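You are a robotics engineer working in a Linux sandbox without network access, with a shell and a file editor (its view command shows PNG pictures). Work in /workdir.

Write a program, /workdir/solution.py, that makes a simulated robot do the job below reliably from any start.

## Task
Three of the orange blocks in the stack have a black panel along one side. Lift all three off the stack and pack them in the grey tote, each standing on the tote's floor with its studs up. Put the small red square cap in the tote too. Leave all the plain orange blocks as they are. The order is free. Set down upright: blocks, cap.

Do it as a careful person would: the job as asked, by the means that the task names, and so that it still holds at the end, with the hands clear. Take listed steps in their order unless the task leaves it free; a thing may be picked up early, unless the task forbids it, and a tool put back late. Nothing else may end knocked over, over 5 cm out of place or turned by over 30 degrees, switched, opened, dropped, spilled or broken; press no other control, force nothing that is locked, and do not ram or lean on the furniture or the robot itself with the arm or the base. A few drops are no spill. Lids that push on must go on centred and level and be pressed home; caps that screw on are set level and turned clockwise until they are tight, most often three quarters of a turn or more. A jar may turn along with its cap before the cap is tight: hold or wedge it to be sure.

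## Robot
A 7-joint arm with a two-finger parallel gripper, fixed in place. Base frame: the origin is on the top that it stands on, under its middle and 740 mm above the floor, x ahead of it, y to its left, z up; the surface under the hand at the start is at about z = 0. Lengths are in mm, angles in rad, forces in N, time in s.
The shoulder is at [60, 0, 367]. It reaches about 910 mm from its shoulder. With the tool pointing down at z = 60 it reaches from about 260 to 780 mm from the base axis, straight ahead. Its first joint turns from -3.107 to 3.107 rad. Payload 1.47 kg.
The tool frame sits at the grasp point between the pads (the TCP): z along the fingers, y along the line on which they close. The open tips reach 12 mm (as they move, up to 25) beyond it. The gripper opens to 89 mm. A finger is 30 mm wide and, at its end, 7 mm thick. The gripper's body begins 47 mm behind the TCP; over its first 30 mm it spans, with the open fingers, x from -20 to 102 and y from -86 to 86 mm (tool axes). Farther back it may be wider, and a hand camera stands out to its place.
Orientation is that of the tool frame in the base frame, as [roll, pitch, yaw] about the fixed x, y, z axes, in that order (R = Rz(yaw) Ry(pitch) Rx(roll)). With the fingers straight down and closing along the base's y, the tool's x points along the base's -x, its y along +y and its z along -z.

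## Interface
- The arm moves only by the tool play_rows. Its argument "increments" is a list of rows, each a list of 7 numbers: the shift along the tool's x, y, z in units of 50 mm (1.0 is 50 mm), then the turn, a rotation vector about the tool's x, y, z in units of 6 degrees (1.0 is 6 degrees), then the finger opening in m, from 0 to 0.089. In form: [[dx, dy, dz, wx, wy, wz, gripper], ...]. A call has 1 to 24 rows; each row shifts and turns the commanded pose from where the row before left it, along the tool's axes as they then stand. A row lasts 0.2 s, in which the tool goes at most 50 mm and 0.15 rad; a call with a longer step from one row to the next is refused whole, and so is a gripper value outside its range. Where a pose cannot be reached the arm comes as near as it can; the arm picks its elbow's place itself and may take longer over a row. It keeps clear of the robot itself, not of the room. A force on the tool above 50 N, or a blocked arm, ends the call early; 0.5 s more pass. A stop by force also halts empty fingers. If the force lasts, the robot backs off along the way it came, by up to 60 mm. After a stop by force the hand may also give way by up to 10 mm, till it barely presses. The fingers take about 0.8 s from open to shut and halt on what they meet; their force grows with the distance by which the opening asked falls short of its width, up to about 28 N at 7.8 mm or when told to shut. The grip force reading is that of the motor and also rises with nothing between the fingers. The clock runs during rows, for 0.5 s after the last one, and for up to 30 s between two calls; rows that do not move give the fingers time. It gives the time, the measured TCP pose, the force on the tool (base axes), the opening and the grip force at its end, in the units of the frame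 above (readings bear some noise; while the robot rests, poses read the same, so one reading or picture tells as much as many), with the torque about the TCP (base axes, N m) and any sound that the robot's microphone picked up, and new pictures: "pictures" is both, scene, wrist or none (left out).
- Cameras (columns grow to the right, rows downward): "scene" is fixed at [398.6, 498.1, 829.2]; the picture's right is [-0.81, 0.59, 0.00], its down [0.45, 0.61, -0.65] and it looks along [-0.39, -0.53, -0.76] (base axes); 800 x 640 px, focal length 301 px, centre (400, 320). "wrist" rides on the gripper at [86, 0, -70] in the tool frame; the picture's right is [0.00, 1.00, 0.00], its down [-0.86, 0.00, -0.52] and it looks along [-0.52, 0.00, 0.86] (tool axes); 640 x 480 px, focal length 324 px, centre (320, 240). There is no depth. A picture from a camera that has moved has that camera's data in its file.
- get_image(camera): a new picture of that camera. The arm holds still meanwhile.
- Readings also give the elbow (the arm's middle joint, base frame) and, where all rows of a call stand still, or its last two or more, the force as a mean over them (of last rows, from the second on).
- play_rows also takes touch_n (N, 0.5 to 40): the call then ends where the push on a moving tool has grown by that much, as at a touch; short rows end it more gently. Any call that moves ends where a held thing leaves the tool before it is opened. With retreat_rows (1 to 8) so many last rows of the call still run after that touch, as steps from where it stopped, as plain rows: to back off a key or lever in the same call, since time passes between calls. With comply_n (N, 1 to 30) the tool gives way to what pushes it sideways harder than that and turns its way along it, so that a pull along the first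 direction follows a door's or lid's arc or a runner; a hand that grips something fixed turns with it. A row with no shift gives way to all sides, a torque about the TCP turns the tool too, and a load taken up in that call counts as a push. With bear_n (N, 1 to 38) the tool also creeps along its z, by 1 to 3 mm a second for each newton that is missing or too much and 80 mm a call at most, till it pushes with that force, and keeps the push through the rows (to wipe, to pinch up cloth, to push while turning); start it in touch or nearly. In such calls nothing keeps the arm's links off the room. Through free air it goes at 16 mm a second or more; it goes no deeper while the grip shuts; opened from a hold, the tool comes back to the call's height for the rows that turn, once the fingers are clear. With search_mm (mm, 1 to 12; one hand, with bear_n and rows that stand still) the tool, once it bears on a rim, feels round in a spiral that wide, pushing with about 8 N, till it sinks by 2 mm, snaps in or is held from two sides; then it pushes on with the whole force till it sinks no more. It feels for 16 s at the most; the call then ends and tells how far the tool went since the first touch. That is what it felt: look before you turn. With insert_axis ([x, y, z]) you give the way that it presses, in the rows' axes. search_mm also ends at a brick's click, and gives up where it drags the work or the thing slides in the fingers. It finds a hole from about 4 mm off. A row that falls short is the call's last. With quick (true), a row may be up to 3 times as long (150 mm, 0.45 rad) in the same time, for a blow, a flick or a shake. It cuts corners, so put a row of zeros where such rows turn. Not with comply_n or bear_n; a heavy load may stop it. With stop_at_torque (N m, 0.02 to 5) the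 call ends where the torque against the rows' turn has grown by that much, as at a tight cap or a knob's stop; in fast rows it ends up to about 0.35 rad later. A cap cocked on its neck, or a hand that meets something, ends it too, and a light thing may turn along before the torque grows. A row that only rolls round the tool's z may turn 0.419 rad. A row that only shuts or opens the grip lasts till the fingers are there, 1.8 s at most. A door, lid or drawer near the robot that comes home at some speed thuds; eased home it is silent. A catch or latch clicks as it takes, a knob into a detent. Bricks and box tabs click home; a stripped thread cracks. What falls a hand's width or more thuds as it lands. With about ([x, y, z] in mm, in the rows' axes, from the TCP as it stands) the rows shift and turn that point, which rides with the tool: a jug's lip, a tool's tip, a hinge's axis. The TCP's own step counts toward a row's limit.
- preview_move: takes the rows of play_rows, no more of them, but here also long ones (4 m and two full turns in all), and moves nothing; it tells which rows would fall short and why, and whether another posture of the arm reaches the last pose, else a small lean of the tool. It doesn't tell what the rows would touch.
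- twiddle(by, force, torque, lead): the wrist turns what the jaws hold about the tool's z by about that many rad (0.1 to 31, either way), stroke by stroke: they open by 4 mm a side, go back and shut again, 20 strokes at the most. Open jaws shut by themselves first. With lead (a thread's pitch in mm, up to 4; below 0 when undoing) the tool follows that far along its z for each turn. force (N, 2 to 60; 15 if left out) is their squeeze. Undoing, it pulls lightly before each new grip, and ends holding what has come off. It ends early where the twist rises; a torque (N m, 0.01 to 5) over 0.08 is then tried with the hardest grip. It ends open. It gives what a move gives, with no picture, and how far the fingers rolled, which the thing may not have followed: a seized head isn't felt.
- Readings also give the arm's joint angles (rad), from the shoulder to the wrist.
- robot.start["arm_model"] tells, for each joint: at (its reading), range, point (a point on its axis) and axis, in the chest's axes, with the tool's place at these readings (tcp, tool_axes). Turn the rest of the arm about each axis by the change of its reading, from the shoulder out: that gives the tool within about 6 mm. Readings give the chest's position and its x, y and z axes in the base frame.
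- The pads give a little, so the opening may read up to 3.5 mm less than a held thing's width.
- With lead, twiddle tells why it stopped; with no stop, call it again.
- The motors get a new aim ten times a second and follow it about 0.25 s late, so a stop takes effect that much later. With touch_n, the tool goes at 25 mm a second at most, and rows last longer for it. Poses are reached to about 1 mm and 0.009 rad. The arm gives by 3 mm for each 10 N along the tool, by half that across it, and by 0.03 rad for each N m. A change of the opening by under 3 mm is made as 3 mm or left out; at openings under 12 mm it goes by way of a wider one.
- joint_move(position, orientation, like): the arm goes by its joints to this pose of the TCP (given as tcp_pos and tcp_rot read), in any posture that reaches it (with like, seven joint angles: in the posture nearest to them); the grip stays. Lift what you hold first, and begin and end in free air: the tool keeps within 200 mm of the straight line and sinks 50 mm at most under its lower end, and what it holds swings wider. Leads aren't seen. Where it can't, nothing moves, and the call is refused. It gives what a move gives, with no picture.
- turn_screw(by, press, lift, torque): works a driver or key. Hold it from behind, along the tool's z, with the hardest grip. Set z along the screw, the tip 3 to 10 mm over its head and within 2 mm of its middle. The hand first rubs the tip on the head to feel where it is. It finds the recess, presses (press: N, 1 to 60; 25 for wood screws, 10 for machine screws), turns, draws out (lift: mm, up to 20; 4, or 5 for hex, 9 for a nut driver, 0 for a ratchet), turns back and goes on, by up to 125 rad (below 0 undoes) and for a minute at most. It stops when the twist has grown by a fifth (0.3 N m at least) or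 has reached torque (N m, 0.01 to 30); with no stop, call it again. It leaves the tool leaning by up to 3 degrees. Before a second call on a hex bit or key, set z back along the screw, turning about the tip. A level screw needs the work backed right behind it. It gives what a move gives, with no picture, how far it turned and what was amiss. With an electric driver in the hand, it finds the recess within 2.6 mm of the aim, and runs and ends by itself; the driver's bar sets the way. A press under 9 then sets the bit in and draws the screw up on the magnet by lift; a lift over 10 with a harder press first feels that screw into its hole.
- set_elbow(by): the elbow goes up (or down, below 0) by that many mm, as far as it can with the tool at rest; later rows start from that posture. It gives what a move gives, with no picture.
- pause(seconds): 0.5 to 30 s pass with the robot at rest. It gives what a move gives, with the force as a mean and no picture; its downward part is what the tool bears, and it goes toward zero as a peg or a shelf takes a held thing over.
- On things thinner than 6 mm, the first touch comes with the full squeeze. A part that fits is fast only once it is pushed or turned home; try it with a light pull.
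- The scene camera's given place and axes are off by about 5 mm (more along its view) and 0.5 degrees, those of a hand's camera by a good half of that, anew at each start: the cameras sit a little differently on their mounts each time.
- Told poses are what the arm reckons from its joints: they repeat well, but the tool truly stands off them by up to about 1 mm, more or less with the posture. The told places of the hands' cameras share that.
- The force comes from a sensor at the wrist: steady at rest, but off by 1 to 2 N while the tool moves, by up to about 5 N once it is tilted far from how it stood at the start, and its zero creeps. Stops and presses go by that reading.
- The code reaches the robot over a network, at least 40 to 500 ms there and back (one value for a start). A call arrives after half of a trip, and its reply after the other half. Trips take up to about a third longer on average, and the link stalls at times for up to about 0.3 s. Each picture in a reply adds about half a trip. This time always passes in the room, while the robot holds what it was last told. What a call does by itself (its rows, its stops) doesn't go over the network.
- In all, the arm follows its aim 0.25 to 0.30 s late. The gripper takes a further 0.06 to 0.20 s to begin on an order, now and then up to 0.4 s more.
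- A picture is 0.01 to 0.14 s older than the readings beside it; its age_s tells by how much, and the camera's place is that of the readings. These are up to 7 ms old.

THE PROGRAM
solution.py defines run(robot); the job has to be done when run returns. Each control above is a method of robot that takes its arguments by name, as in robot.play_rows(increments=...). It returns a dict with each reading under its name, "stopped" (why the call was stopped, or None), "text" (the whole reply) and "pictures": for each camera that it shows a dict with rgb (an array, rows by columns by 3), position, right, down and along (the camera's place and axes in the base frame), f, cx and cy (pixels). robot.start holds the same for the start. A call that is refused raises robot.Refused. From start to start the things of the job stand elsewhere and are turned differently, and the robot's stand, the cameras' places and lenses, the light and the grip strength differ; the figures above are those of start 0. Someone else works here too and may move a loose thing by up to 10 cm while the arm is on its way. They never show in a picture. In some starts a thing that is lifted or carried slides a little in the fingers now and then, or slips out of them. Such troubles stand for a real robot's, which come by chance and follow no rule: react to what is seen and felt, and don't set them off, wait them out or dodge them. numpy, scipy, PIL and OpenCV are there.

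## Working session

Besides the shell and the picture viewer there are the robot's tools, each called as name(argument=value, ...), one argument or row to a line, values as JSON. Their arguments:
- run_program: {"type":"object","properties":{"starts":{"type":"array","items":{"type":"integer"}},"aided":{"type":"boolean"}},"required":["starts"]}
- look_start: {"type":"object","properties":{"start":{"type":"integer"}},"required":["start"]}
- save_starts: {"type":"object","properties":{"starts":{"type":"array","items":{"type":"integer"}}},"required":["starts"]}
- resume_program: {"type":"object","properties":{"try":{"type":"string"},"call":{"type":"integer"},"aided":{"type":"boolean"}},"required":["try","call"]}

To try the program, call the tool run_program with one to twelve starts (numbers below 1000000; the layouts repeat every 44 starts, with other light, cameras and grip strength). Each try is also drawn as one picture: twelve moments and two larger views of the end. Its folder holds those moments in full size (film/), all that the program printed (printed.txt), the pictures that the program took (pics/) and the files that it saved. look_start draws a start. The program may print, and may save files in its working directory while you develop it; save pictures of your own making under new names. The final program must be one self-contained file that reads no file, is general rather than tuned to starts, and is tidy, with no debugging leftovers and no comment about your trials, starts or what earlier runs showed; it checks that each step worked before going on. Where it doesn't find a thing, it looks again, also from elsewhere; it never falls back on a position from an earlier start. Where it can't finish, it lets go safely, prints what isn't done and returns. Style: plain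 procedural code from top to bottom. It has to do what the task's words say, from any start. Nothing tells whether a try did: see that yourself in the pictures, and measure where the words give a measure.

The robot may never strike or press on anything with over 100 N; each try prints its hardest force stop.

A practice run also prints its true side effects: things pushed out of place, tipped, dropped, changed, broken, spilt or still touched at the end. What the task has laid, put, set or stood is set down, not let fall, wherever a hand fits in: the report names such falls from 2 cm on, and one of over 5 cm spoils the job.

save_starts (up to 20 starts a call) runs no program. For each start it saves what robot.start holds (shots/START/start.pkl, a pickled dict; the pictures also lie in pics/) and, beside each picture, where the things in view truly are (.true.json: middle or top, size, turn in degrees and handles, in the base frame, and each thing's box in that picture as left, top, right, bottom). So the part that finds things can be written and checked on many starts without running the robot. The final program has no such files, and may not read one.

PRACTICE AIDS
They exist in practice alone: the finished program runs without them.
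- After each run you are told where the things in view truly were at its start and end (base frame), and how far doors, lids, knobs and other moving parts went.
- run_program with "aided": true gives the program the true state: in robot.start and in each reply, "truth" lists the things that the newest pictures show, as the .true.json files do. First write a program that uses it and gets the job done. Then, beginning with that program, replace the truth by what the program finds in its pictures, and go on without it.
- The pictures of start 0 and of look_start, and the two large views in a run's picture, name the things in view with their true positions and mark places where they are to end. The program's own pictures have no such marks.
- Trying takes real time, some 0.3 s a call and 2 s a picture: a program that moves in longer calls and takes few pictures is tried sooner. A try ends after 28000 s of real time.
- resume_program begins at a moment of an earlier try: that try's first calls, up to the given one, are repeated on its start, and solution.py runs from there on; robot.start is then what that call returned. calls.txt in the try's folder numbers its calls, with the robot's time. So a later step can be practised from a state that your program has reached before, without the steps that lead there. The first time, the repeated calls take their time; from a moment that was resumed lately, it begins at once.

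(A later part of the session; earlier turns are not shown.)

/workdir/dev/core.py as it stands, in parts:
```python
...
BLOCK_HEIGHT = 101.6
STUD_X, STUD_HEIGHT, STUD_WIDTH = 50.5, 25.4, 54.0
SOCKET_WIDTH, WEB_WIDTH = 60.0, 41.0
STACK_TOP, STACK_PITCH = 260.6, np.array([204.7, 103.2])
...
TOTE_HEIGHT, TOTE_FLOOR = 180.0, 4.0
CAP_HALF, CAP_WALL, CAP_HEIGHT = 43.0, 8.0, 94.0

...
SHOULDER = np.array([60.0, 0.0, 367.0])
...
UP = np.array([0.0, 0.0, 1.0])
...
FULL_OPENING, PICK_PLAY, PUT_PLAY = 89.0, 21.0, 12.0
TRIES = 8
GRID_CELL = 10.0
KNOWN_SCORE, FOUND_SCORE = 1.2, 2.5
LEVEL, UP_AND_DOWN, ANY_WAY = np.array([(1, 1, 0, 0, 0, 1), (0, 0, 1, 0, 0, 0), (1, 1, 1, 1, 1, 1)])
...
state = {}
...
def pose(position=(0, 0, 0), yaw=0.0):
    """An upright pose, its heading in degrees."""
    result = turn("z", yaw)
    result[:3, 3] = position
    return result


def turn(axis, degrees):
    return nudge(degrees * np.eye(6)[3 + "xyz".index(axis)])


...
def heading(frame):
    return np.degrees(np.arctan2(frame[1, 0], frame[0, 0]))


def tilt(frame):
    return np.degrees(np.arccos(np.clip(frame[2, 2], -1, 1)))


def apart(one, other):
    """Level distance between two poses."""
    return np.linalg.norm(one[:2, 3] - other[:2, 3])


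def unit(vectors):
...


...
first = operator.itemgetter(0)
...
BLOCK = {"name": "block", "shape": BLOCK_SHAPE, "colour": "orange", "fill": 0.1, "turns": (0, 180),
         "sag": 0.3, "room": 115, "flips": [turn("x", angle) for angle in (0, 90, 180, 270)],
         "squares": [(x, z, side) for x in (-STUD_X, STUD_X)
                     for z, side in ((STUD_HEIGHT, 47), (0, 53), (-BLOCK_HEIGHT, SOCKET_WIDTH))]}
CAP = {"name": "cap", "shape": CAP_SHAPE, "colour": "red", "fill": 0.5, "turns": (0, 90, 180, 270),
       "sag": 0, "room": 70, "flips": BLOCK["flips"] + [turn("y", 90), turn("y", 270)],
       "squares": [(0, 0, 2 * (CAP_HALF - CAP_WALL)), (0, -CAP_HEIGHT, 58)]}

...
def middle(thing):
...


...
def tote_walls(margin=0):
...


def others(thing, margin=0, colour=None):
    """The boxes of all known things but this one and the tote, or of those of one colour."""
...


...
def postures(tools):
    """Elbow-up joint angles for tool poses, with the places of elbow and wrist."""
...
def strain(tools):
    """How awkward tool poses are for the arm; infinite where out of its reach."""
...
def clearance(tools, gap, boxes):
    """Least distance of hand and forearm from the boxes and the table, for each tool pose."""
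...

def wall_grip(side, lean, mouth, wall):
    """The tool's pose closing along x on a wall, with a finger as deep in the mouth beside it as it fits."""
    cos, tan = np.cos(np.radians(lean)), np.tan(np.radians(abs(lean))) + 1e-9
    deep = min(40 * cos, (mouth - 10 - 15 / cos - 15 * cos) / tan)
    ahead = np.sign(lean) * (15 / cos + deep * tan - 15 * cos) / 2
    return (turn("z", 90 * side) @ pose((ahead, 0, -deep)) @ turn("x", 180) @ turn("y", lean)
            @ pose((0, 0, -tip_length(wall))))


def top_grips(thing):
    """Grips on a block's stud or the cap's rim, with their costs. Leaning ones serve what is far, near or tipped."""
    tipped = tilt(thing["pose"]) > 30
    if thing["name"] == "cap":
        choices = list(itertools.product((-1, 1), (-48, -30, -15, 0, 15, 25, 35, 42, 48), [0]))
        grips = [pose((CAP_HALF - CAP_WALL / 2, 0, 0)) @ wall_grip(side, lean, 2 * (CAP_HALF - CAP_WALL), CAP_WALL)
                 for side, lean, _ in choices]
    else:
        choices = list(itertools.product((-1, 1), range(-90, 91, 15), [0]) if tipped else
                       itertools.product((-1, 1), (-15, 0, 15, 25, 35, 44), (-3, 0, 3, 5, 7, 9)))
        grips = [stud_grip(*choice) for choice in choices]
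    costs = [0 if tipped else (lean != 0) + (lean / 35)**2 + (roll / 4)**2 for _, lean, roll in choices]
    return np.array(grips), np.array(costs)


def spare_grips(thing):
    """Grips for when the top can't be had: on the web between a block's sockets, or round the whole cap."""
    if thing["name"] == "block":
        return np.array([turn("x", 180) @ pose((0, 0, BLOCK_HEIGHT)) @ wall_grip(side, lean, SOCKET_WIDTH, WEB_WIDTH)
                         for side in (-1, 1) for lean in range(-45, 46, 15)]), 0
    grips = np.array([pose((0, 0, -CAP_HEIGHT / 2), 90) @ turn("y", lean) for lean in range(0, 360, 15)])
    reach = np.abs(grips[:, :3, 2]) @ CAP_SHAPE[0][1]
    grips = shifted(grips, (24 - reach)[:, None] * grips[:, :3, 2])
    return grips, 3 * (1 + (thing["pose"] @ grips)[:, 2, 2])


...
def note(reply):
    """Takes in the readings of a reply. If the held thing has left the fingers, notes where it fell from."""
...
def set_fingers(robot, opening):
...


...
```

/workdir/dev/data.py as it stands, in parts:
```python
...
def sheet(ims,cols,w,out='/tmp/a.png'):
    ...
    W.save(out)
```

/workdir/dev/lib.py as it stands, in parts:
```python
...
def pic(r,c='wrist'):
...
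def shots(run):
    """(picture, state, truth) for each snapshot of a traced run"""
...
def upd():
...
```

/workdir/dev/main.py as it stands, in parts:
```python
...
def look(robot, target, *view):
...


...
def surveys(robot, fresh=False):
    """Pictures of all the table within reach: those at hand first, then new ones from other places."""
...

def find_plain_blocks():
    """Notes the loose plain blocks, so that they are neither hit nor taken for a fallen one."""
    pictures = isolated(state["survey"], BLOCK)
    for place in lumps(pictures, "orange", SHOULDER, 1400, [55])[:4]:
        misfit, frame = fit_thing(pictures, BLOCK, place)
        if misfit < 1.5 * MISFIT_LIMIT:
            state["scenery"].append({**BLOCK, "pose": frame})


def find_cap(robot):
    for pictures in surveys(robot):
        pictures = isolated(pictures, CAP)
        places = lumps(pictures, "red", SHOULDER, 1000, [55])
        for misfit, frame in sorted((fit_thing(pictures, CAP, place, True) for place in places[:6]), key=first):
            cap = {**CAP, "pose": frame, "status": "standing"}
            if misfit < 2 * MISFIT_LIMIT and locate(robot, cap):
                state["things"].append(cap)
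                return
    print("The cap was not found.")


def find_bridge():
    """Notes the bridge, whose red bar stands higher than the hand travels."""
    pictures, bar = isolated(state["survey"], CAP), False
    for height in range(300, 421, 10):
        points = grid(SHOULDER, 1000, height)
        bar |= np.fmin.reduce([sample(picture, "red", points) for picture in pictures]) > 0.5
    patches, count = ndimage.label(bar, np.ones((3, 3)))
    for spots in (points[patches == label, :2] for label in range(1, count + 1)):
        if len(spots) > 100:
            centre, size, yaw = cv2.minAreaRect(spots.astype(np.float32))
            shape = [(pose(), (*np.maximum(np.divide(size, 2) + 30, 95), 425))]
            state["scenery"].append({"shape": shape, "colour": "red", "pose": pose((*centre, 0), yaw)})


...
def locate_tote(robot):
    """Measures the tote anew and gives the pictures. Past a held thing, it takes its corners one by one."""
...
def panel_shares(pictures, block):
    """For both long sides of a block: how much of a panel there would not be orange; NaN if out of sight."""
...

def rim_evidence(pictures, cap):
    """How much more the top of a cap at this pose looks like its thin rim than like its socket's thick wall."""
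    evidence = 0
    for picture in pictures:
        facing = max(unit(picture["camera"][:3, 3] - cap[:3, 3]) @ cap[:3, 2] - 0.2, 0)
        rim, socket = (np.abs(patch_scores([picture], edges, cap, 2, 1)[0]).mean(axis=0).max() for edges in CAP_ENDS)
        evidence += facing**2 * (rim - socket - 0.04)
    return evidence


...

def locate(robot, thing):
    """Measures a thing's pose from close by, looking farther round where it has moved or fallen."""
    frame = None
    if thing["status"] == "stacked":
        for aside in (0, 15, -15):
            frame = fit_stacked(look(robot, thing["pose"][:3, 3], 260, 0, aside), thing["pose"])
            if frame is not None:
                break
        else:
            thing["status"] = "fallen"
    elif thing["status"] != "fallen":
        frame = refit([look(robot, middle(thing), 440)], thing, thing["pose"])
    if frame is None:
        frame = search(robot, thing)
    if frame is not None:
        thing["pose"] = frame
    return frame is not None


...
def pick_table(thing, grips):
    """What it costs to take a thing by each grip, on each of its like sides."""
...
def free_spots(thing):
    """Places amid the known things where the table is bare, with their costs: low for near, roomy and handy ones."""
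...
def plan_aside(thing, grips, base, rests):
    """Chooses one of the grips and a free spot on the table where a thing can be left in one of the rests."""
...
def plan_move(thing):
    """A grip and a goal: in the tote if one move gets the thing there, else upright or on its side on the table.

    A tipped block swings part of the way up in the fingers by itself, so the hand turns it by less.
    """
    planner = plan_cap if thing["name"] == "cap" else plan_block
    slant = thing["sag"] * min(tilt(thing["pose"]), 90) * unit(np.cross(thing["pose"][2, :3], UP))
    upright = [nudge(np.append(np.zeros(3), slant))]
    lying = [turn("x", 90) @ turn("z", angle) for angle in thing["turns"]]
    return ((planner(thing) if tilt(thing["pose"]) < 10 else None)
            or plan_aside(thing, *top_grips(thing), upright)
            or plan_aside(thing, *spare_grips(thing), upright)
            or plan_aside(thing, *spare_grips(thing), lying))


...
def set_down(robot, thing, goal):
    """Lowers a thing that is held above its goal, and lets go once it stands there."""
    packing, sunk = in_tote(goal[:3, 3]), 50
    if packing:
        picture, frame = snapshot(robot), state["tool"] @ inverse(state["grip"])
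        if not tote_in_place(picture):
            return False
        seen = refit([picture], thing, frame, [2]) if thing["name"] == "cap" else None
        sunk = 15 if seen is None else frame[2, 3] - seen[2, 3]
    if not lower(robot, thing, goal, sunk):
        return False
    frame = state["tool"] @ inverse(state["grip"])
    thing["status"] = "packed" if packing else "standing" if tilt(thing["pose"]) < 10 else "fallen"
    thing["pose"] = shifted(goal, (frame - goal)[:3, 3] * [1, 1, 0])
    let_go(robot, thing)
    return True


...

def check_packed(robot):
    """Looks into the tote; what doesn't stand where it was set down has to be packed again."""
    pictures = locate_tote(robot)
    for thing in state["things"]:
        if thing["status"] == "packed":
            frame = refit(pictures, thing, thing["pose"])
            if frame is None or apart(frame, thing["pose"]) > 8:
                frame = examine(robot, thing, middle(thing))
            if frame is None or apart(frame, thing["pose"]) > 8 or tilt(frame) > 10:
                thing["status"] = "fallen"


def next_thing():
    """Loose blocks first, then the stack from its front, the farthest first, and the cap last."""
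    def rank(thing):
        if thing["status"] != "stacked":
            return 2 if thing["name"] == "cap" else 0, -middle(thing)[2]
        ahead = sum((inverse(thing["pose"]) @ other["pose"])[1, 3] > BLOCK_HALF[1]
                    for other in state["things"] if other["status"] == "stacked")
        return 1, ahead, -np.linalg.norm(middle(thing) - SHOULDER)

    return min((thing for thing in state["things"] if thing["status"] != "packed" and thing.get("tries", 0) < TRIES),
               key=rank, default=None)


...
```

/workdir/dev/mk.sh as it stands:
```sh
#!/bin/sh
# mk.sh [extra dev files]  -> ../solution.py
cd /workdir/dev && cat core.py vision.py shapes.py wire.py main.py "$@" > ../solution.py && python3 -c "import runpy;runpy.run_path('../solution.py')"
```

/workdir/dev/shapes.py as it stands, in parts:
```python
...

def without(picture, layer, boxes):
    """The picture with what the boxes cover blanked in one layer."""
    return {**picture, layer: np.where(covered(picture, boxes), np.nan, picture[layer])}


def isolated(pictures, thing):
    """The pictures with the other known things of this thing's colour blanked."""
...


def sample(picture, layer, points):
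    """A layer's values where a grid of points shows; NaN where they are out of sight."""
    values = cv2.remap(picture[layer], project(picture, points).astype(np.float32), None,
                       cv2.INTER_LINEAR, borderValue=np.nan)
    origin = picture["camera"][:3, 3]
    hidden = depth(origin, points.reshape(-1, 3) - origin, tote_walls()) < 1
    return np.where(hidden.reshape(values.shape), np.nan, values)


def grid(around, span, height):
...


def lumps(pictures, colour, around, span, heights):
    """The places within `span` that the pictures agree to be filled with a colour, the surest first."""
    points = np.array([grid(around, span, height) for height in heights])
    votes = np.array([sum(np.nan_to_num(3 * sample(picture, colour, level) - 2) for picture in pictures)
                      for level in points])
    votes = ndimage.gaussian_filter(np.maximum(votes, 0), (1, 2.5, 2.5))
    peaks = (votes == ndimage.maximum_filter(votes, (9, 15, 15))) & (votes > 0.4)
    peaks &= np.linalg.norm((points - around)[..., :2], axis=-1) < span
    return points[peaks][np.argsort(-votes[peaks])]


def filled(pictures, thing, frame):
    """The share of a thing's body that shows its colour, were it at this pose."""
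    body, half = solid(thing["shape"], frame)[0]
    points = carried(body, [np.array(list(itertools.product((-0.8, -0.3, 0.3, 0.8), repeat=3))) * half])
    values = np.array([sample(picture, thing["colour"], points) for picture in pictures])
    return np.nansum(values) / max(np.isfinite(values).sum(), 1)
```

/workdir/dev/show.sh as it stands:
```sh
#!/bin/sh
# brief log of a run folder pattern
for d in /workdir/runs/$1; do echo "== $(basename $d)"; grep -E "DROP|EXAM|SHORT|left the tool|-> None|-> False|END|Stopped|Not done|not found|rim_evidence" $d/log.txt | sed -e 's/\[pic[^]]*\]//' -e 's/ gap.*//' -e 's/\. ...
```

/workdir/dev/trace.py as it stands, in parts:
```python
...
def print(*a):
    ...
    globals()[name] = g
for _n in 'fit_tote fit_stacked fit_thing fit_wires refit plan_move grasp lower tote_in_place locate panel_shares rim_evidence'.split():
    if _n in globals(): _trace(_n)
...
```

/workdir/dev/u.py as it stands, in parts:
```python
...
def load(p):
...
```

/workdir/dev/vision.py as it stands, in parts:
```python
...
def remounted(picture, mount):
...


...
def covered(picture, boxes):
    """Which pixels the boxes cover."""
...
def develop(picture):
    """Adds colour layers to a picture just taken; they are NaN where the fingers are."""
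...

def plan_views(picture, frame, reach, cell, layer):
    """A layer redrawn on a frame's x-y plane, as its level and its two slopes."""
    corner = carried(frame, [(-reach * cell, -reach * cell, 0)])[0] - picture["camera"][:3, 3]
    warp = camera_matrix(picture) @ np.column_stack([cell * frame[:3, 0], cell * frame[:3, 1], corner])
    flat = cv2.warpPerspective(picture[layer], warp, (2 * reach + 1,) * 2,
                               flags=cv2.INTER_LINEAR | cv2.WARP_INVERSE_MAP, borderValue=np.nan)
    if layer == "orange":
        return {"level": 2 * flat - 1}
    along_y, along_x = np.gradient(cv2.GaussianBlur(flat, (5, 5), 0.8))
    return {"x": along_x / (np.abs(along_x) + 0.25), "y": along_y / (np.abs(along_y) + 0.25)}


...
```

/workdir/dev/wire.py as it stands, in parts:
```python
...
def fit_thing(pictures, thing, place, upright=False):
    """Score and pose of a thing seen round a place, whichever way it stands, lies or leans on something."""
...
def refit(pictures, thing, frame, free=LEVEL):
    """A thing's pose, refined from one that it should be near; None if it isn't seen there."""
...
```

```bash
cd /workdir/dev; python3 - <<'E'
m=open('main.py').read()
def cut(a,b,new):
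    global m
    i=m.index(a);j=m.index(b,i+1);m=m[:i]+new+m[j:]
cut('def find_plain_blocks','def find_bridge','''def find_plain_blocks():
    """Notes the loose plain blocks, so that they are neither hit nor taken for a fallen one."""
    for place in lumps(state["survey"], BLOCK, SHOULDER, 1100, [55])[:3]:
        score, frame = fit_thing(state["survey"], BLOCK, place)
        if score > KNOWN_SCORE:
            state["scenery"].append({**BLOCK, "pose": frame})


def find_cap(robot):
    for pictures in surveys(robot):
        fits = [fit_thing(pictures, CAP, place, True) for place in lumps(pictures, CAP, SHOULDER, 1000, [55])[:6]]
        for score, frame in sorted(fits, key=first, reverse=True):
            cap = {**CAP, "pose": frame, "status": "standing"}
            if score > KNOWN_SCORE and locate(robot, cap):
                state["things"].append(cap)
                return
    print("The cap was not found.")


''')
cut('def rim_evidence','def locate(robot','''def look_round(robot, thing, place):
    """Pictures of a place from four sides."""
    leans = ((35, 10), (0, 35), (-35, 10), (0, -25))
    return [look(robot, place, 200 + 2 * thing["room"], 0, *lean) for lean in leans]


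def examine(robot, thing, place):
    """Gives the thing's pose if it is what lies round a place.

    A lying cap is also looked at from its ends, to tell rim from socket. A plain block is noted as scenery.
    """
    pictures = look_round(robot, thing, place)
    score, frame = fit_thing(pictures, thing, place)
    if score < FOUND_SCORE:
        return None
    if thing["name"] == "block":
        shares = panel_shares(pictures, frame)
        if np.all(shares < 0.3) or (apart(frame, thing["pose"]) > 450 and not np.any(shares > 0.5)):
            state["scenery"].append({**BLOCK, "pose": frame})
            return None
    elif 45 < tilt(frame) < 135:
        out = unit((frame[:3, 3] - SHOULDER) * [1, 1, 0])
        for end in (frame, frame @ turn("x", 180) @ pose((0, 0, CAP_HEIGHT))):
            aside, outward = -50 * end[:3, 2] @ np.cross(UP, out), -70 * end[:3, 2] @ out
            pictures.append(look(robot, end[:3, 3], 300, 0, aside, outward))
        frame = fit_thing(pictures, thing, frame[:3, 3])[1]
    return frame if tilt(frame) > 3 else pose(frame[:3, 3], heading(frame))


def search(robot, thing):
    """Looks for a thing all round where it last was, and then on all the table."""
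    spot = middle(thing) * [1, 1, 0]
    nearby = [look(robot, spot, 720, 0, aside) for aside in (-12, 12)]
    for pictures, area in zip(itertools.chain([nearby], surveys(robot, fresh=True)), ((spot, 450), (SHOULDER, 1000))):
        places = lumps(pictures, thing, *area, range(50, 351, 50))
        for place in sorted(places, key=lambda place: np.linalg.norm((place - spot)[:2]))[:3] + [spot + 200 * UP]:
            frame = examine(robot, thing, place)
            if frame is not None:
                return frame
    return None


''')
m=m.replace('refit([picture], thing, frame, [2])','refit([picture], thing, frame, ANY_WAY)')
cut('def check_packed','def next_thing','''def check_packed(robot):
    """Looks into the tote; what doesn't stand where it was set down has to be packed again."""
    pictures = locate_tote(robot)
    for thing in state["things"]:
        if thing["status"] == "packed":
            frame = refit(pictures, thing, thing["pose"])
            if frame is None or apart(frame, thing["pose"]) > 5:
                pictures += look_round(robot, thing, middle(thing))
                frame = refit(pictures, thing, thing["pose"], ANY_WAY)
                if frame is None or tilt(frame) > 6 or abs(frame[2, 3] - thing["pose"][2, 3]) > 10:
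                    thing["status"] = "fallen"
                else:
                    thing["pose"] = pose((*frame[:2, 3], thing["pose"][2, 3]), heading(frame))


''')
open('main.py','w').write(m)
s=open('shapes.py').read()
s=s[:s.index('def without(')]+s[s.index('def sample('):]
i=s.index('def lumps(');j=s.index('def filled(')
s=s[:i]+'''def unexplained(pictures, thing):
    """The pictures with the other known things of this thing's colour blanked in that colour's layer."""
    colour = thing["colour"]
    return [{**picture, colour: np.where(covered(picture, others(thing, 5, colour)), np.nan, picture[colour])}
            for picture in pictures]


def lumps(pictures, thing, around, span, heights):
    """The places within `span` that the pictures agree to be filled with a thing's colour, the surest first."""
    points, pictures = np.array([grid(around, span, height) for height in heights]), unexplained(pictures, thing)
    votes = np.array([sum(np.nan_to_num(3 * sample(picture, thing["colour"], level) - 2) for picture in pictures)
                      for level in points])
    votes = ndimage.gaussian_filter(np.maximum(votes, 0), (1, 2.5, 2.5))
    peaks = (votes == ndimage.maximum_filter(votes, (9, 15, 15))) & (votes > 0.4)
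    peaks &= np.linalg.norm((points - around)[..., :2], axis=-1) < span
    return points[peaks][np.argsort(-votes[peaks])]


'''+s[j:]
open('shapes.py','w').write(s)
m=open('main.py').read().replace('isolated(state["survey"], CAP)','unexplained(state["survey"], CAP)');open('main.py','w').write(m)
v=open('vision.py').read()
i=v.index('CAP_ENDS');j=v.index('\n\ndef plan_views');v=v[:i]+v[j:]
open('vision.py','w').write(v)
c=open('core.py').read().replace('KNOWN_SCORE, FOUND_SCORE = 1.2, 2.5','KNOWN_SCORE, FOUND_SCORE = 1.0, 2.5');open('core.py','w').write(c)
E
grep -n "isolated\|MISFIT\|outline\|rests\"" core.py vision.py shapes.py wire.py main.py
cat > t24.py <<'E'
exec(open("lib.py").read())
import re
l=[l for l in open('/workdir/runs/026_start28/log.txt') if 'fit_wires' in l][1];n=int(re.search(r'pic(\d+)',l)[1])
g=shots('026_start28');P=[g(i) for i in range(5)];p=g(n-1);upd();state['survey']=[remounted(q,state['mount']) for q in P]
b=[t for t in state['things'] if t['status']=='fallen'][0];print(b['pose'])
G,_=spare_grips(b);print(pick_table(b,G));T=b['pose']@G
print(strain(T),clearance(T,62,tote_walls()+others(b)));print(free_spots(b))
sheet([p['rgb'],np.array(Image.open('/workdir/runs/026_start28/pics/000_scene.png').convert('RGB')) if os.path.exists('/workdir/runs/026_start28/pics/000_scene.png') else P[2]['rgb']],2,500)
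E
python3 t24.py
```

```text
core.py:229:    """Balls (x, y, z, radius in the tool frame) that outline the hand."""
vision.py:46:        outline = np.clip(project(picture, corners(box)), -2e4, 2e4)
vision.py:47:        cv2.fillConvexPoly(mask, cv2.convexHull(outline.astype(np.int32)), 1)
[[ -0.98   0.19  -0.   351.07]
 [  0.19   0.98  -0.01 427.04]
 [ -0.    -0.01  -1.    25.99]
 [  0.     0.     0.     1.  ]]
[[ inf  inf  inf 0.8   inf  inf  inf  inf  inf  inf  inf 2.53  inf  inf]
 [ inf  inf  inf  inf 2.53  inf  inf  inf  inf  inf 0.8   inf  inf  inf]]
[0.06 0.   0.   0.    inf  inf  inf  inf  inf  inf 0.45 0.79 0.93 0.92] [-44.53 -40.11 -13.83   9.75  -7.68 -22.56 -17.37 -17.37  -8.32   0.37  -7.69  13.53   0.17 -16.22]
[(np.float64(2.4447893225006347), array([620., 340.,   0.])), (np.float64(2.665733736645743), array([590., 350.,   0.])), (np.float64(2.975069154166512), array([670., -50.,   0.])), (np.float64(2.9772950456767644), array([650., -80.,   0.])), (np.float64(3.2518983588840515), array([ 620., -160.,    0.])), (np.float64(3.9683737408925164), array([740.,  80.,   0.])), (np.float64(4.063743326497581), array([740., -40.,   0.])), (np.float64(4.1877881018018615), array([620., 320.,   0.]))]
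```

```bash
cd /workdir/dev; cat >> t24.py <<'E'
import time
for tip in (90,105,115,120,125):
    t0=time.time();r=plan_aside(b,*spare_grips(b),[turn("x", tip) @ turn("z", a) for a in b["turns"]])
    print(tip,r and (r[1][:3,3],(r[1]@r[0])[:3,2],postures((r[1]@r[0])[None])[0]),time.time()-t0)
E
python3 t24.py | tail -5
```

```text
90 None 2.102374315261841
105 (array([756.78, 126.11,  48.97]), array([ 0.33,  0.91, -0.26]), array([[-0.26,  1.23,  0.  ,  1.24,  1.48,  1.31, -2.45]])) 2.093346118927002
115 (array([ 604.25, -203.26,   45.95]), array([-0.31, -0.85, -0.42]), array([[ 0.12,  1.23,  0.  ,  1.09, -0.94,  1.58, -0.71]])) 1.5272016525268555
120 (array([658.1 , 318.  ,  43.91]), array([ 0.75, -0.43, -0.5 ]), array([[ 0.86,  0.96,  0.  ,  1.56, -1.38,  1.05, -0.73]])) 1.1867880821228027
125 (array([646.75, 308.12,  41.53]), array([ 0.53, -0.63, -0.57]), array([[ 0.87,  1.15,  0.  ,  1.14, -0.99,  1.3 , -0.88]])) 0.9418234825134277
```

View /tmp/a.png

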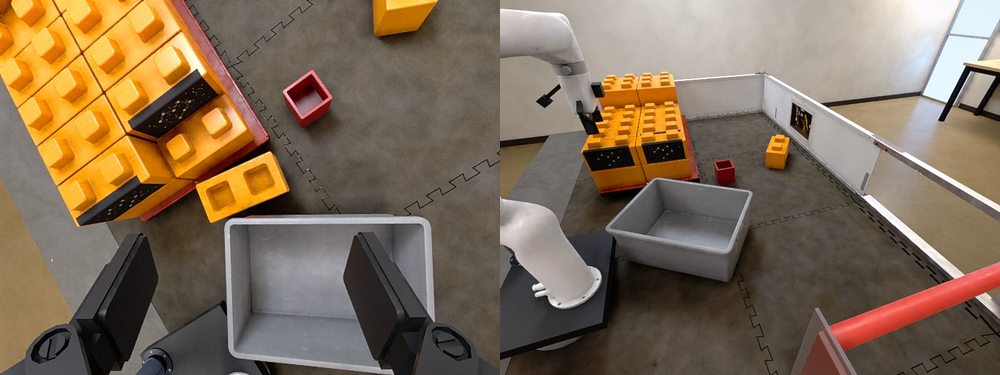

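```bash
cd /workdir/dev; python3 - <<'E'
c=open('core.py').read()
c=c.replace("def wall_grip(side, lean, mouth, wall):","def wall_grip(side, lean, wall, mouth, deepest):").replace("deep = min(40 * cos,","deep = min(deepest * cos,")
c=c.replace('''        grips = [pose((CAP_HALF - CAP_WALL / 2, 0, 0)) @ wall_grip(side, lean, 2 * (CAP_HALF - CAP_WALL), CAP_WALL)
''','''        grips = [pose((CAP_HALF - CAP_WALL / 2, 0, 0)) @ wall_grip(side, lean, CAP_WALL, CAP_MOUTH, 40)
''')
c=c.replace('''        return np.array([turn("x", 180) @ pose((0, 0, BLOCK_HEIGHT)) @ wall_grip(side, lean, SOCKET_WIDTH, WEB_WIDTH)
''','''        underside = turn("x", 180) @ pose((0, 0, BLOCK_HEIGHT))
        return np.array([underside @ wall_grip(side, lean, WEB_WIDTH, SOCKET_WIDTH, STUD_HEIGHT)
''')
c=c.replace("CAP_HALF, CAP_WALL, CAP_HEIGHT = 43.0, 8.0, 94.0","CAP_HALF, CAP_WALL, CAP_MOUTH, CAP_HEIGHT = 43.0, 8.0, 70.0, 94.0").replace("(0, 0, 2 * (CAP_HALF - CAP_WALL))","(0, 0, CAP_MOUTH)")
c=c.replace("TRIES = 8","TRIES = 12")
open('core.py','w').write(c)
m=open('main.py').read()
m=m.replace('''    lying = [turn("x", 90) @ turn("z", angle) for angle in thing["turns"]]
''','''    lying, toppling = ([turn("x", tip) @ turn("z", angle) for angle in thing["turns"]] for tip in (90, 115))
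''').replace('''            or plan_aside(thing, *spare_grips(thing), lying))''','''            or plan_aside(thing, *spare_grips(thing), lying)
            or plan_aside(thing, *spare_grips(thing), toppling))''')
open('main.py','w').write(m)
E
cat > resume.py <<'E'

# ---- dev: take the state of an earlier try (RESUME = run, shot)
def find_tote(robot):
    import glob
    from PIL import Image
    d = '/workdir/runs/' + RESUME[0]; S = pickle.load(open(d + '/shots.pkl', 'rb'))
    F = sorted(glob.glob(d + '/pics/*_wrist.png'))[-len(S):]; P = []
    for i in range(5):
        state.update({k: S[i][1][k] for k in ('tool', 'gap', 'mount')})
        P.append(develop({**S[i][0]['pictures']['wrist'], 'rgb': np.array(Image.open(F[i]).convert('RGB'))}))
    st = [s for _, s in S if s['calls'] >= RESUME[1]][0]
    state.update({k: st[k] for k in ('mount', 'tote', 'things', 'scenery')}); note(robot.start)
    state['survey'] = [remounted(p, state['mount']) for p in P]
    for t in state['things']: t.update(CAP if t['name'] == 'cap' else BLOCK)
    set_fingers(robot, FULL_OPENING)
find_stack = find_cap = lambda robot: None
find_plain_blocks = find_bridge = lambda: None
E
echo "RESUME = '026_start28', 36" > cfg.py; ./mk.sh trace.py resume.py cfg.py; sed -n 28,38p ../runs/026_start28/calls.txt | tr '\n' ';'
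```

```text
28 57.8 s play_rows;29 60.0 s play_rows;30 62.2 s play_rows;31 64.6 s play_rows;32 66.7 s joint_move;33 67.1 s get_image;34 69.2 s joint_move;35 69.5 s get_image;36 72.5 s joint_move;37 76.2 s play_rows;38 76.5 s get_image;
```

resume_program(
  try="026_start28",
  call=36,
  aided=true,
)

```text
start 28: the program ran to its end; ended at 912 s after 335 calls; force stops 0; side effects: star blockb2 tipped; star blockb2 was dropped, not set down; star block was let fall 19 cm into its place; picture: runs/027_start28/film.png
truly, at the start (base frame, mm): star block middle [144.0, 583.0, 222.0], turned -93.0 degrees; crate top [385.0, 150.0, 4.0], turned 148.0 degrees; star block middle [348.0, 573.0, 222.0], turned -93.0 degrees; star block middle [353.0, 676.0, 222.0], turned -93.0 degrees; cap marker middle [605.0, 521.0, 47.0], turned -91.0 degrees; block middle [143.0, 583.0, 121.0], turned -93.0 degrees; block middle [147.0, 686.0, 222.0], turned -93.0 degrees; block middle [348.0, 573.0, 121.0], turned -93.0 degrees
truly, at the end (base frame, mm):
```

```bash
cd /workdir; grep -vE "fit_tote|refit|panel_sh|fit_thing|fit_stacked|locate\(" runs/027_start28/log.txt | sed -e 's/\.[0-9]\b//g' | cut -c1-170 | head -50
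```

```text
   EXAM block [351 421  50. ] got [350 427  64] 180 true ([351, 426, 64], 180)
115 c20 plan_move(block:fallen<350 427 25 h168 t180>) -> [<0 -0 -100 h90 t0> <604 -203 45 h160 t115>] gap 88 [5.3s]
148 c27 grasp( block:fallen<350 427 25 h168 t180> <0 -0 -100 h90 t0>) -> False gap 52 [0.0s]
   EXAM block [360 427  50. ] got [351 426  63] 179 true ([351, 426, 64], 180)
179 c46 plan_move(block:fallen<350 426 25 h169 t179>) -> [<0 -0 -100 h90 t0> <604 -203 45 h160 t115>] gap 88 [5.9s]
213 c54 grasp( block:fallen<350 426 25 h169 t179> <0 -0 -100 h90 t0>) -> False gap 52 [0.0s]
   EXAM block [361 427.   50. ] got [350 428  63] 179 true ([351, 426, 64], 180)
244 c73 plan_move(block:fallen<350 428 25 h169 t179>) -> [<0 -0 -100 h90 t0> <604 -203 45 h160 t115>] gap 88 [5.4s]
   STOP 77 [351, 426, 148] 62 [0, 0, 0] stopped in row 15: the force on the tool changed by as much as was ask []
276 c80 grasp( block:fallen<350 428 25 h169 t179> <0 -0 -100 h90 t0>) -> False gap 52 [0.0s]
   EXAM block [400 408.   50. ] got [378 415  63] 180 true ([379, 414, 64], 180)
308 c99 plan_move(block:fallen<378 416 25 h168 t180>) -> [<0 -0 -100 h90 t0> <604 -203 45 h160 t115>] gap 88 [4.5s]
340 c107 grasp( block:fallen<378 416 25 h168 t180> <0 -0 -100 h90 t0>) -> False gap 52 [0.0s]
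   EXAM block [378 415  50. ] got [377 416  63] 180 true ([377, 415, 64], 180)
374 c126 plan_move(block:fallen<377 416 25 h168 t180>) -> [<0 -0 -100 h90 t0> <604 -203 45 h160 t115>] gap 88 [4.5s]
406 c134 grasp( block:fallen<377 416 25 h168 t180> <0 -0 -100 h90 t0>) -> False gap 52 [0.0s]
   EXAM block [377 416  50. ] got [375 415  63] 179 true ([376, 415, 64], 180)
439 c153 plan_move(block:fallen<375 415 25 h168 t179>) -> [<0 -0 -100 h90 t0> <604 -203 45 h160 t115>] gap 88 [4.2s]
471 c161 grasp( block:fallen<375 415 25 h168 t179> <0 -0 -100 h90 t0>) -> False gap 52 [0.0s]
   EXAM block [376.  415  50. ] got [375 416  63. ] 180 true None
503 c180 plan_move(block:fallen<375 416 24 h168 t180>) -> [<0 -0 -100 h90 t0> <604 -203 45 h160 t115>] gap 88 [4.1s]
536 c188 grasp( block:fallen<375 416 24 h168 t180> <0 -0 -100 h90 t0>) -> False gap 52 [0.0s]
   EXAM block [375 416  50. ] got [375 416  63] 180 true None
568 c207 plan_move(block:fallen<375 415 25 h168 t180>) -> [<0 -0 -100 h90 t0> <604 -203 45 h160 t115>] gap 88 [4.8s]
601 c215 grasp( block:fallen<375 415 25 h168 t180> <0 -0 -100 h90 t0>) -> False gap 52 [0.0s]
   EXAM block [375 416  50. ] got [375 416  63. ] 180 true ([376, 415, 64], 180)
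633 c234 plan_move(block:fallen<375 416 24 h169 t180>) -> [<0 -0 -100 h90 t0> <604 -203 45 h160 t115>] gap 88 [4.7s]
667 c242 grasp( block:fallen<375 416 24 h169 t180> <0 -0 -100 h90 t0>) -> False gap 52 [0.0s]
   EXAM block [375 416  50. ] got [374 416  63] 180 true ([375, 415, 64], 180)
700 c261 plan_move(block:fallen<374 416 25 h169 t180>) -> [<0 -0 -100 h90 t0> <604 -203 45 h160 t115>] gap 88 [4.9s]
734 c269 grasp( block:fallen<374 416 25 h169 t180> <0 -0 -100 h90 t0>) -> False gap 52 [0.0s]
740 c273 plan_move(block:stacked<143 583 260 h177 t0>) -> [<-50 0 23 h-90 t180> <469 170 105 h-32 t0>] gap 88 [0.4s]
751 c277 grasp( block:stacked<143 583 260 h177 t0> <-50 0 23 h-90 t180>) -> True gap 53 [0.0s]
   STOP 278 [194, 581, 353] 38 [-0, 0, 0] stopped in row 6: the held thing left the tool; the commanded pose is  []
   SHORT 278 <194 581 353 h87 t180> goal <194 581 353 h87 t180> [ 1.346  0.424 -0.002  1.405  0.     1.309 -0.185]
758 c282 plan_move(block:stacked<145 582 260 h178 t0>) -> [<-50 0 23 h-90 t180> <469 170 105 h-32 t0>] gap 88 [0.4s]
769 c286 grasp( block:stacked<145 582 260 h178 t0> <-50 0 23 h-90 t180>) -> True gap 53 [0.0s]
786 c291 tote_in_place(pic62) -> True gap 49 [0.0s]
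   STOP 292 [427, 197, 143] 49 [-0, 1, -1] stopped in row 12: the force on the tool changed by as much as was ask []
795 c292 lower( block:stacked<145 582 260 h178 t0> <469 170 105 h-32 t0> 15) -> True gap 49 [0.0s]
812 c301 plan_move(block:stacked<352 676 260 h177 t0>) -> [<-50 -0 27 h-90 t155> <285 202 105 h-122 t0>] gap 88 [0.1s]
823 c305 grasp( block:stacked<352 676 260 h177 t0> <-50 -0 27 h-90 t155>) -> True gap 53 [0.0s]
830 c308 tote_in_place(pic65) -> True gap 52 [0.0s]
   STOP 309 [311, 245, 138] 52 [0, 0, -2] stopped in row 12: the force on the tool changed by as much as was ask []
840 c309 lower( block:stacked<352 676 260 h177 t0> <285 202 105 h-122 t0> 15) -> True gap 52 [0.0s]
856 c318 plan_move(cap:standing<605 521 94 h-0 t0>) -> [<-0 -39 -14 h180 t165> <311 244 199 h148 t0>] gap 88 [0.2s]
877 c323 grasp( cap:standing<605 521 94 h-0 t0> <-0 -39 -14 h180 t165>) -> True gap 8 [0.2s]
893 c327 tote_in_place(pic69) -> True gap 8 [0.0s]
   STOP 328 [332, 277, 191] 8 [-0, 0, 0] stopped in row 6: the force on the tool changed by as much as was aske []
899 c328 lower( cap:standing<605 521 94 h-0 t0> <311 244 199 h148 t0> 6.52) -> True gap 8 [0.0s]
```

View /workdir/runs/027_start28/film.png

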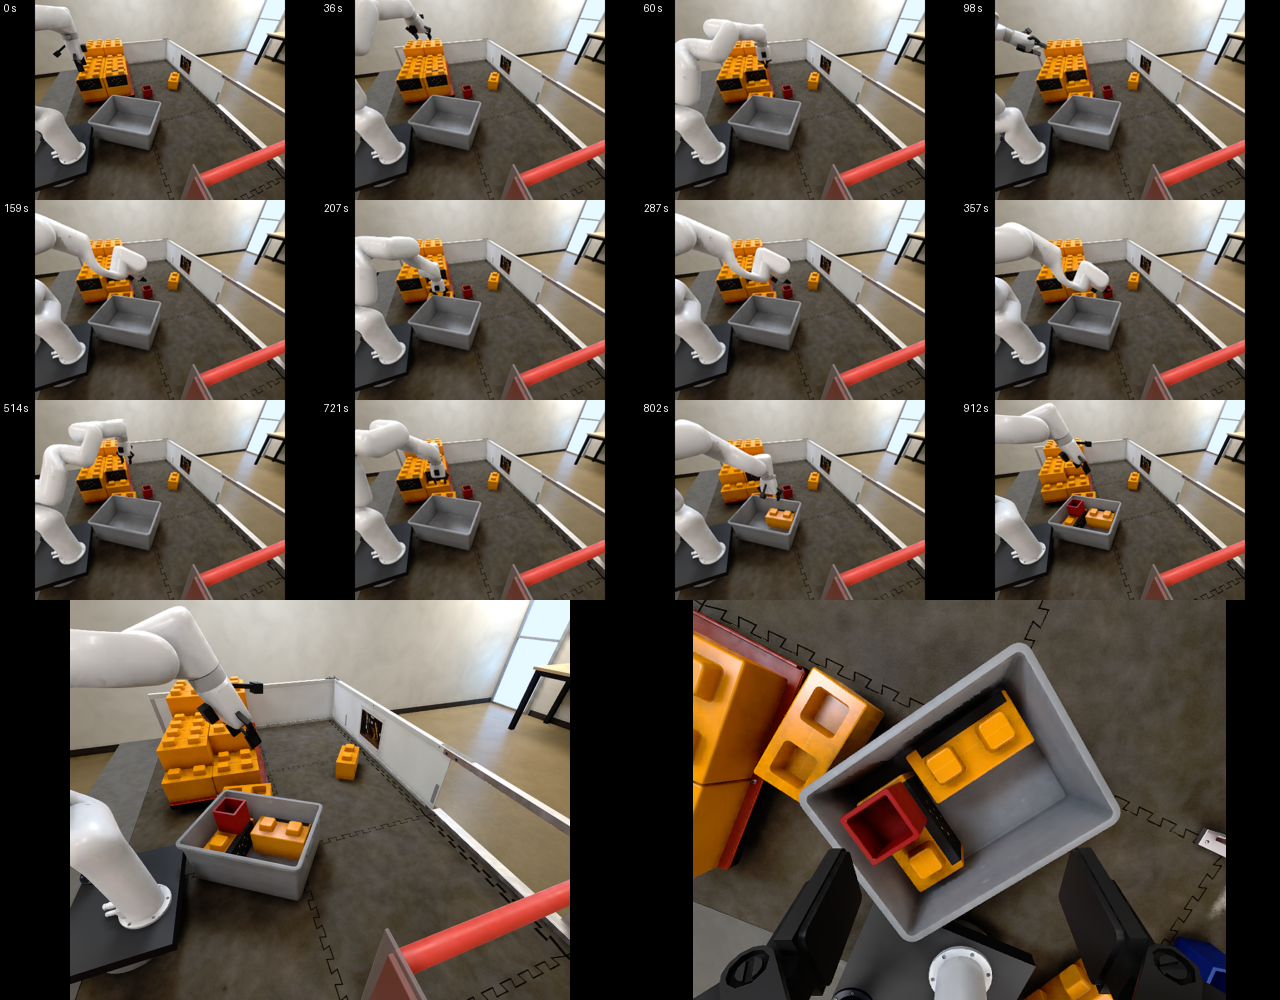

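```bash
cd /workdir/dev; cat >> trace.py <<'E'
_sf = set_fingers
def set_fingers(robot, opening):
    _sf(robot, opening)
    if opening == 0: print('   SHUT', state['calls'], state['gap'])
E
sed -i 's/ fit_wires refit/ refit/; s/ rim_evidence//' trace.py; sed -i 's/|rim_evidence//' show.sh
cat > cfg.py <<'E'
RESUME = '026_start28', 36
_t = transfer
def transfer(robot, thing):
    r = _t(robot, thing)
    if not r or thing['status'] == 'packed': raise RuntimeError('dev end')
    return r
E
./mk.sh trace.py resume.py cfg.py
cat > log.sh <<'E'
#!/bin/sh
grep -vE "fit_tote|refit|panel_sh|fit_thing|fit_stacked|locate\(|tote_in_pl" /workdir/runs/$1/log.txt | sed -e 's/\.[0-9]\b//g' -e 's/the force on the tool changed by as much as was as.*\[/touch [/' | cut -c1-${2:-150}
E
chmod +x log.sh
```

```text
(no output)
```

resume_program(
  try="026_start28",
  call=36,
  aided=true,
)

```text
start 28: the program ran to its end; ended at 148 s after 27 calls; force stops 0; side effects: star blockb2 tipped; star blockb2 was dropped, not set down; star block was let fall 21 cm into its place; picture: runs/028_start28/film.png
truly, at the start (base frame, mm): star block middle [144.0, 583.0, 222.0], turned -93.0 degrees; crate top [385.0, 150.0, 4.0], turned 148.0 degrees; star block middle [348.0, 573.0, 222.0], turned -93.0 degrees; star block middle [353.0, 676.0, 222.0], turned -93.0 degrees; cap marker middle [605.0, 521.0, 47.0], turned -91.0 degrees; block middle [143.0, 583.0, 121.0], turned -93.0 degrees; block middle [147.0, 686.0, 222.0], turned -93.0 degrees; block middle [348.0, 573.0, 121.0], turned -93.0 degrees
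truly, at the end (base frame, mm):
```

```bash
cd /workdir/dev; ./log.sh 028_start28
```

```text
   EXAM block [351 421  50. ] got [351 427  63] 180 true ([351, 426, 64], 180)
114 c20 plan_move(block:fallen<351 427 25 h168 t180>) -> [<0 -0 -100 h90 t0> <604 -203 45 h160 t115>] gap 88 [5.3s]
   SHUT 24 48
146 c27 grasp( block:fallen<351 427 25 h168 t180> <0 -0 -100 h90 t0>) -> False gap 52 [0.0s]
Stopped: dev end
Not done: 3 of the panelled blocks not standing in the tote.
Not done: the cap is not standing in the tote.
END ['block:stacked<352 676 260 h177 t0> xNone', 'block:fallen<351 427 25 h168 t180> x3', 'block:stacked<143 582 260 h177 t0> xNone', 'cap:standing<60
```

```bash
cd /workdir/dev; sed -i 's/^SOCKET_WIDTH, WEB_WIDTH = 60.0, 41.0/SOCKET_WIDTH, WEB_WIDTH = 60.0, 48.5/; s/wall_grip(side, lean, WEB_WIDTH, SOCKET_WIDTH, STUD_HEIGHT)/wall_grip(side, lean, WEB_WIDTH, STUD_WIDTH, STUD_HEIGHT)/' core.py; ./mk.sh trace.py resume.py cfg.py
```

```text
(no output)
```

resume_program(
  try="026_start28",
  call=36,
  aided=true,
)

```text
start 28: the program ran to its end; ended at 253 s after 60 calls; force stops 0; side effects: star blockb2 tipped; picture: runs/029_start28/film.png
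truly, at the start (base frame, mm): star block middle [144.0, 583.0, 222.0], turned -93.0 degrees; crate top [385.0, 150.0, 4.0], turned 148.0 degrees; star block middle [348.0, 573.0, 222.0], turned -93.0 degrees; star block middle [353.0, 676.0, 222.0], turned -93.0 degrees; cap marker middle [605.0, 521.0, 47.0], turned -91.0 degrees; block middle [143.0, 583.0, 121.0], turned -93.0 degrees; block middle [147.0, 686.0, 222.0], turned -93.0 degrees; block middle [348.0, 573.0, 121.0], turned -93.0 degrees
truly, at the end (base frame, mm): star block middle [144.0, 583.0, 222.0], turned -93.0 degrees; crate top [385.0, 150.0, 4.0], turned 148.0 degrees; star block middle [607.0, -186.0, 51.0], turned 68.0 degrees; star block middle [353.0, 676.0, 222.0], turned -93.0 degrees; cap marker middle [605.0, 521.0, 47.0], turned -91.0 degrees
truly, parts that move: match timer power switch turns from -10 (shut) to 10 (open) degrees: -10 at the start, -10 to -10 on the way, -10 at the end
```

```bash
cd /workdir/dev; ./log.sh 029_start28
```

```text
   EXAM block [351 421  50. ] got [351 426  64] 179 true ([351, 426, 64], 180)
114 c20 plan_move(block:fallen<351 426 26 h168 t179>) -> [<0 -0 -99 h90 t0> <604 -203 45 h160 t115>] gap 88 [4.9s]
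   SHUT 24 48
141 c24 grasp( block:fallen<351 426 26 h168 t179> <0 -0 -99 h90 t0>) -> True gap 48 [0.0s]
   STOP 28 [635, -118, 87] 48 [-0, -0, -0] stopped in row 5: touch []
159 c28 lower( block:fallen<351 426 26 h168 t179> <604 -203 45 h160 t115> 50) -> True gap 48 [0.0s]
   EXAM block [ 600 -120   50. ] got [ 629 -136   50] 90 true ([629, -138, 51], 90)
222 c54 plan_move(block:fallen<613 -171 50 h156 t90>) -> [<50 -18 21 h-90 t105> <621 -151 114 h159 t27>] gap 88 [0.2s]
   SHUT 59 53
248 c59 grasp( block:fallen<613 -171 50 h156 t90> <50 -18 21 h-90 t105>) -> True gap 53 [0.0s]
   STOP 60 [558, -171, 169] 21 [0, 0, -0] stopped in row 9: the held thing left the tool; the commanded pose is  []
   SHORT 60 <558 -171 169 h66 t165> goal <558 -171 297 h66 t165> [-0.459  0.403  0.051  2.009  0.361  0.749 -1.843]
Stopped: dev end
Not done: 3 of the panelled blocks not standing in the tote.
Not done: the cap is not standing in the tote.
END ['block:stacked<352 676 260 h177 t0> xNone', 'block:fallen<614 -171 152 h156 t90> x4', 'block:stacked<143 582 260 h177 t0> xNone', 'cap:standing<6
```

```bash
cd /workdir/dev; sed -i "s/if not r or thing/if thing/" cfg.py; ./mk.sh trace.py resume.py cfg.py
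```

```text
(no output)
```

resume_program(
  try="026_start28",
  call=36,
  aided=true,
)

```text
start 28: the program ran to its end; ended at 602 s after 184 calls; force stops 0; side effects: none; picture: runs/030_start28/film.png
truly, at the start (base frame, mm): star block middle [144.0, 583.0, 222.0], turned -93.0 degrees; crate top [385.0, 150.0, 4.0], turned 148.0 degrees; star block middle [348.0, 573.0, 222.0], turned -93.0 degrees; star block middle [353.0, 676.0, 222.0], turned -93.0 degrees; cap marker middle [605.0, 521.0, 47.0], turned -91.0 degrees; block middle [143.0, 583.0, 121.0], turned -93.0 degrees; block middle [147.0, 686.0, 222.0], turned -93.0 degrees; block middle [348.0, 573.0, 121.0], turned -93.0 degrees
truly, at the end (base frame, mm): star block middle [144.0, 583.0, 222.0], turned -93.0 degrees; crate top [385.0, 150.0, 4.0], turned 148.0 degrees; star block middle [480.0, 80.0, 68.0], turned 148.0 degrees; star block middle [353.0, 676.0, 222.0], turned -93.0 degrees; cap marker middle [605.0, 521.0, 47.0], turned -91.0 degrees; grey tote middle [385.0, 150.0, 90.0], turned 148.0 degrees
truly, parts that move: match timer power switch turns from -10 (shut) to 10 (open) degrees: -10 at the start, -10 to -10 on the way, -10 at the end; match timer dial turns from -60 (shut) to 60 (open) degrees: 60 at the start, 60 to 60 on the way, 60 at the end
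```

```bash
cd /workdir/dev; ./log.sh 030_start28
```

```text
   EXAM block [351 421  50. ] got [351 427  63] 180 true ([351, 426, 64], 180)
113 c20 plan_move(block:fallen<351 427 24 h168 t180>) -> [<0 -0 -99 h90 t0> <604 -203 45 h160 t115>] gap 88 [4.4s]
   SHUT 24 48
138 c24 grasp( block:fallen<351 427 24 h168 t180> <0 -0 -99 h90 t0>) -> True gap 48 [0.0s]
   STOP 28 [635, -119, 115] 46 [-0, 0, -1] stopped in row 4: touch []
156 c28 lower( block:fallen<351 427 24 h168 t180> <604 -203 45 h160 t115> 50) -> True gap 46 [0.0s]
   EXAM block [ 620 -150   50. ] got [ 620 -158   63. ] 138 true ([621, -159, 62], 137)
212 c54 plan_move(block:fallen<611 -182 34 h-20 t138>) -> [<-0 4 -105 h-90 t45> <602 -197 50 h-20 t90>] gap 88 [1.4s]
   SHUT 59 47
236 c59 grasp( block:fallen<611 -182 34 h-20 t138> <-0 4 -105 h-90 t45>) -> True gap 47 [0.0s]
   STOP 62 [639, -98, 56] 47 [-0, -0, -2] stopped in row 5: touch []
249 c62 lower( block:fallen<611 -182 34 h-20 t138> <602 -197 50 h-20 t90> 50) -> True gap 47 [0.0s]
   EXAM block [ 640 -159   50. ] got [ 616 -161   50] 90 true ([615, -163, 51], 90)
304 c87 plan_move(block:fallen<603 -197 50 h159 t90>) -> [<50 -22 16 h-153 t90> <612 -171 113 h160 t27>] gap 88 [0.2s]
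   STOP 91 [546, -207, 93] 74 [-0, 0, 2] stopped in row 7: touch []
336 c94 grasp( block:fallen<603 -197 50 h159 t90> <50 -22 16 h-153 t90>) -> False gap 65 [0.0s]
   EXAM block [ 710 -190   50. ] got [ 675 -187   50] 90 true ([675, -188, 51], 90)
373 c112 plan_move(block:fallen<662 -223 50 h160 t90>) -> [<50 -22 16 h-153 t90> <632 -181 114 h160 t27>] gap 88 [0.2s]
   SHUT 117 54
403 c117 grasp( block:fallen<662 -223 50 h160 t90> <50 -22 16 h-153 t90>) -> True gap 54 [0.0s]
   STOP 118 [609, -221, 131] 14 [-0, 0, -0] stopped in row 6: the held thing left the tool; the commanded pose is  []
   SHORT 118 <609 -221 131 h70 t180> goal <609 -221 302 h70 t179> [-0.398  0.66   0.017  1.695 -0.012  0.796 -1.597]
   EXAM block [ 709 -195   50. ] got [ 675 -188   49] 90 true ([676, -190, 51], 90)
442 c136 plan_move(block:fallen<662 -224 49 h159 t90>) -> [<50 -22 16 h-153 t90> <632 -181 113 h160 t27>] gap 88 [0.2s]
   SHUT 141 54
474 c141 grasp( block:fallen<662 -224 49 h159 t90> <50 -22 16 h-153 t90>) -> True gap 54 [0.0s]
   STOP 144 [589, -152, 136] 54 [0, 0, -0] stopped in row 5: touch []
488 c144 lower( block:fallen<662 -224 49 h159 t90> <632 -181 113 h160 t27> 50) -> True gap 54 [0.0s]
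   EXAM block [ 660 -139   50. ] got [ 643 -150   62] 0 true ([644, -151, 64], 0)
544 c170 plan_move(block:fallen<643 -150 100 h160 t0>) -> [<50 0 23 h90 t180> <480 80 105 h58 t0>] gap 88 [0.3s]
   SHUT 175 53
567 c175 grasp( block:fallen<643 -150 100 h160 t0> <50 0 23 h90 t180>) -> True gap 53 [0.0s]
   STOP 181 [507, 123, 133] 52 [-0, 0, -2] stopped in row 12: touch []
596 c181 lower( block:fallen<643 -150 100 h160 t0> <480 80 105 h58 t0> 15) -> True gap 52 [0.0s]
Stopped: dev end
Not done: 2 of the panelled blocks not standing in the tote.
Not done: the cap is not standing in the tote.
END ['block:stacked<352 676 260 h177 t0> xNone', 'block:packed<480 80 105 h58 t0> x8', 'block:stacked<143 582 260 h177 t0> xNone', 'cap:standing<605 5
```

```bash
cd /workdir/dev; ./mk.sh trace.py
```

```text
(no output)
```

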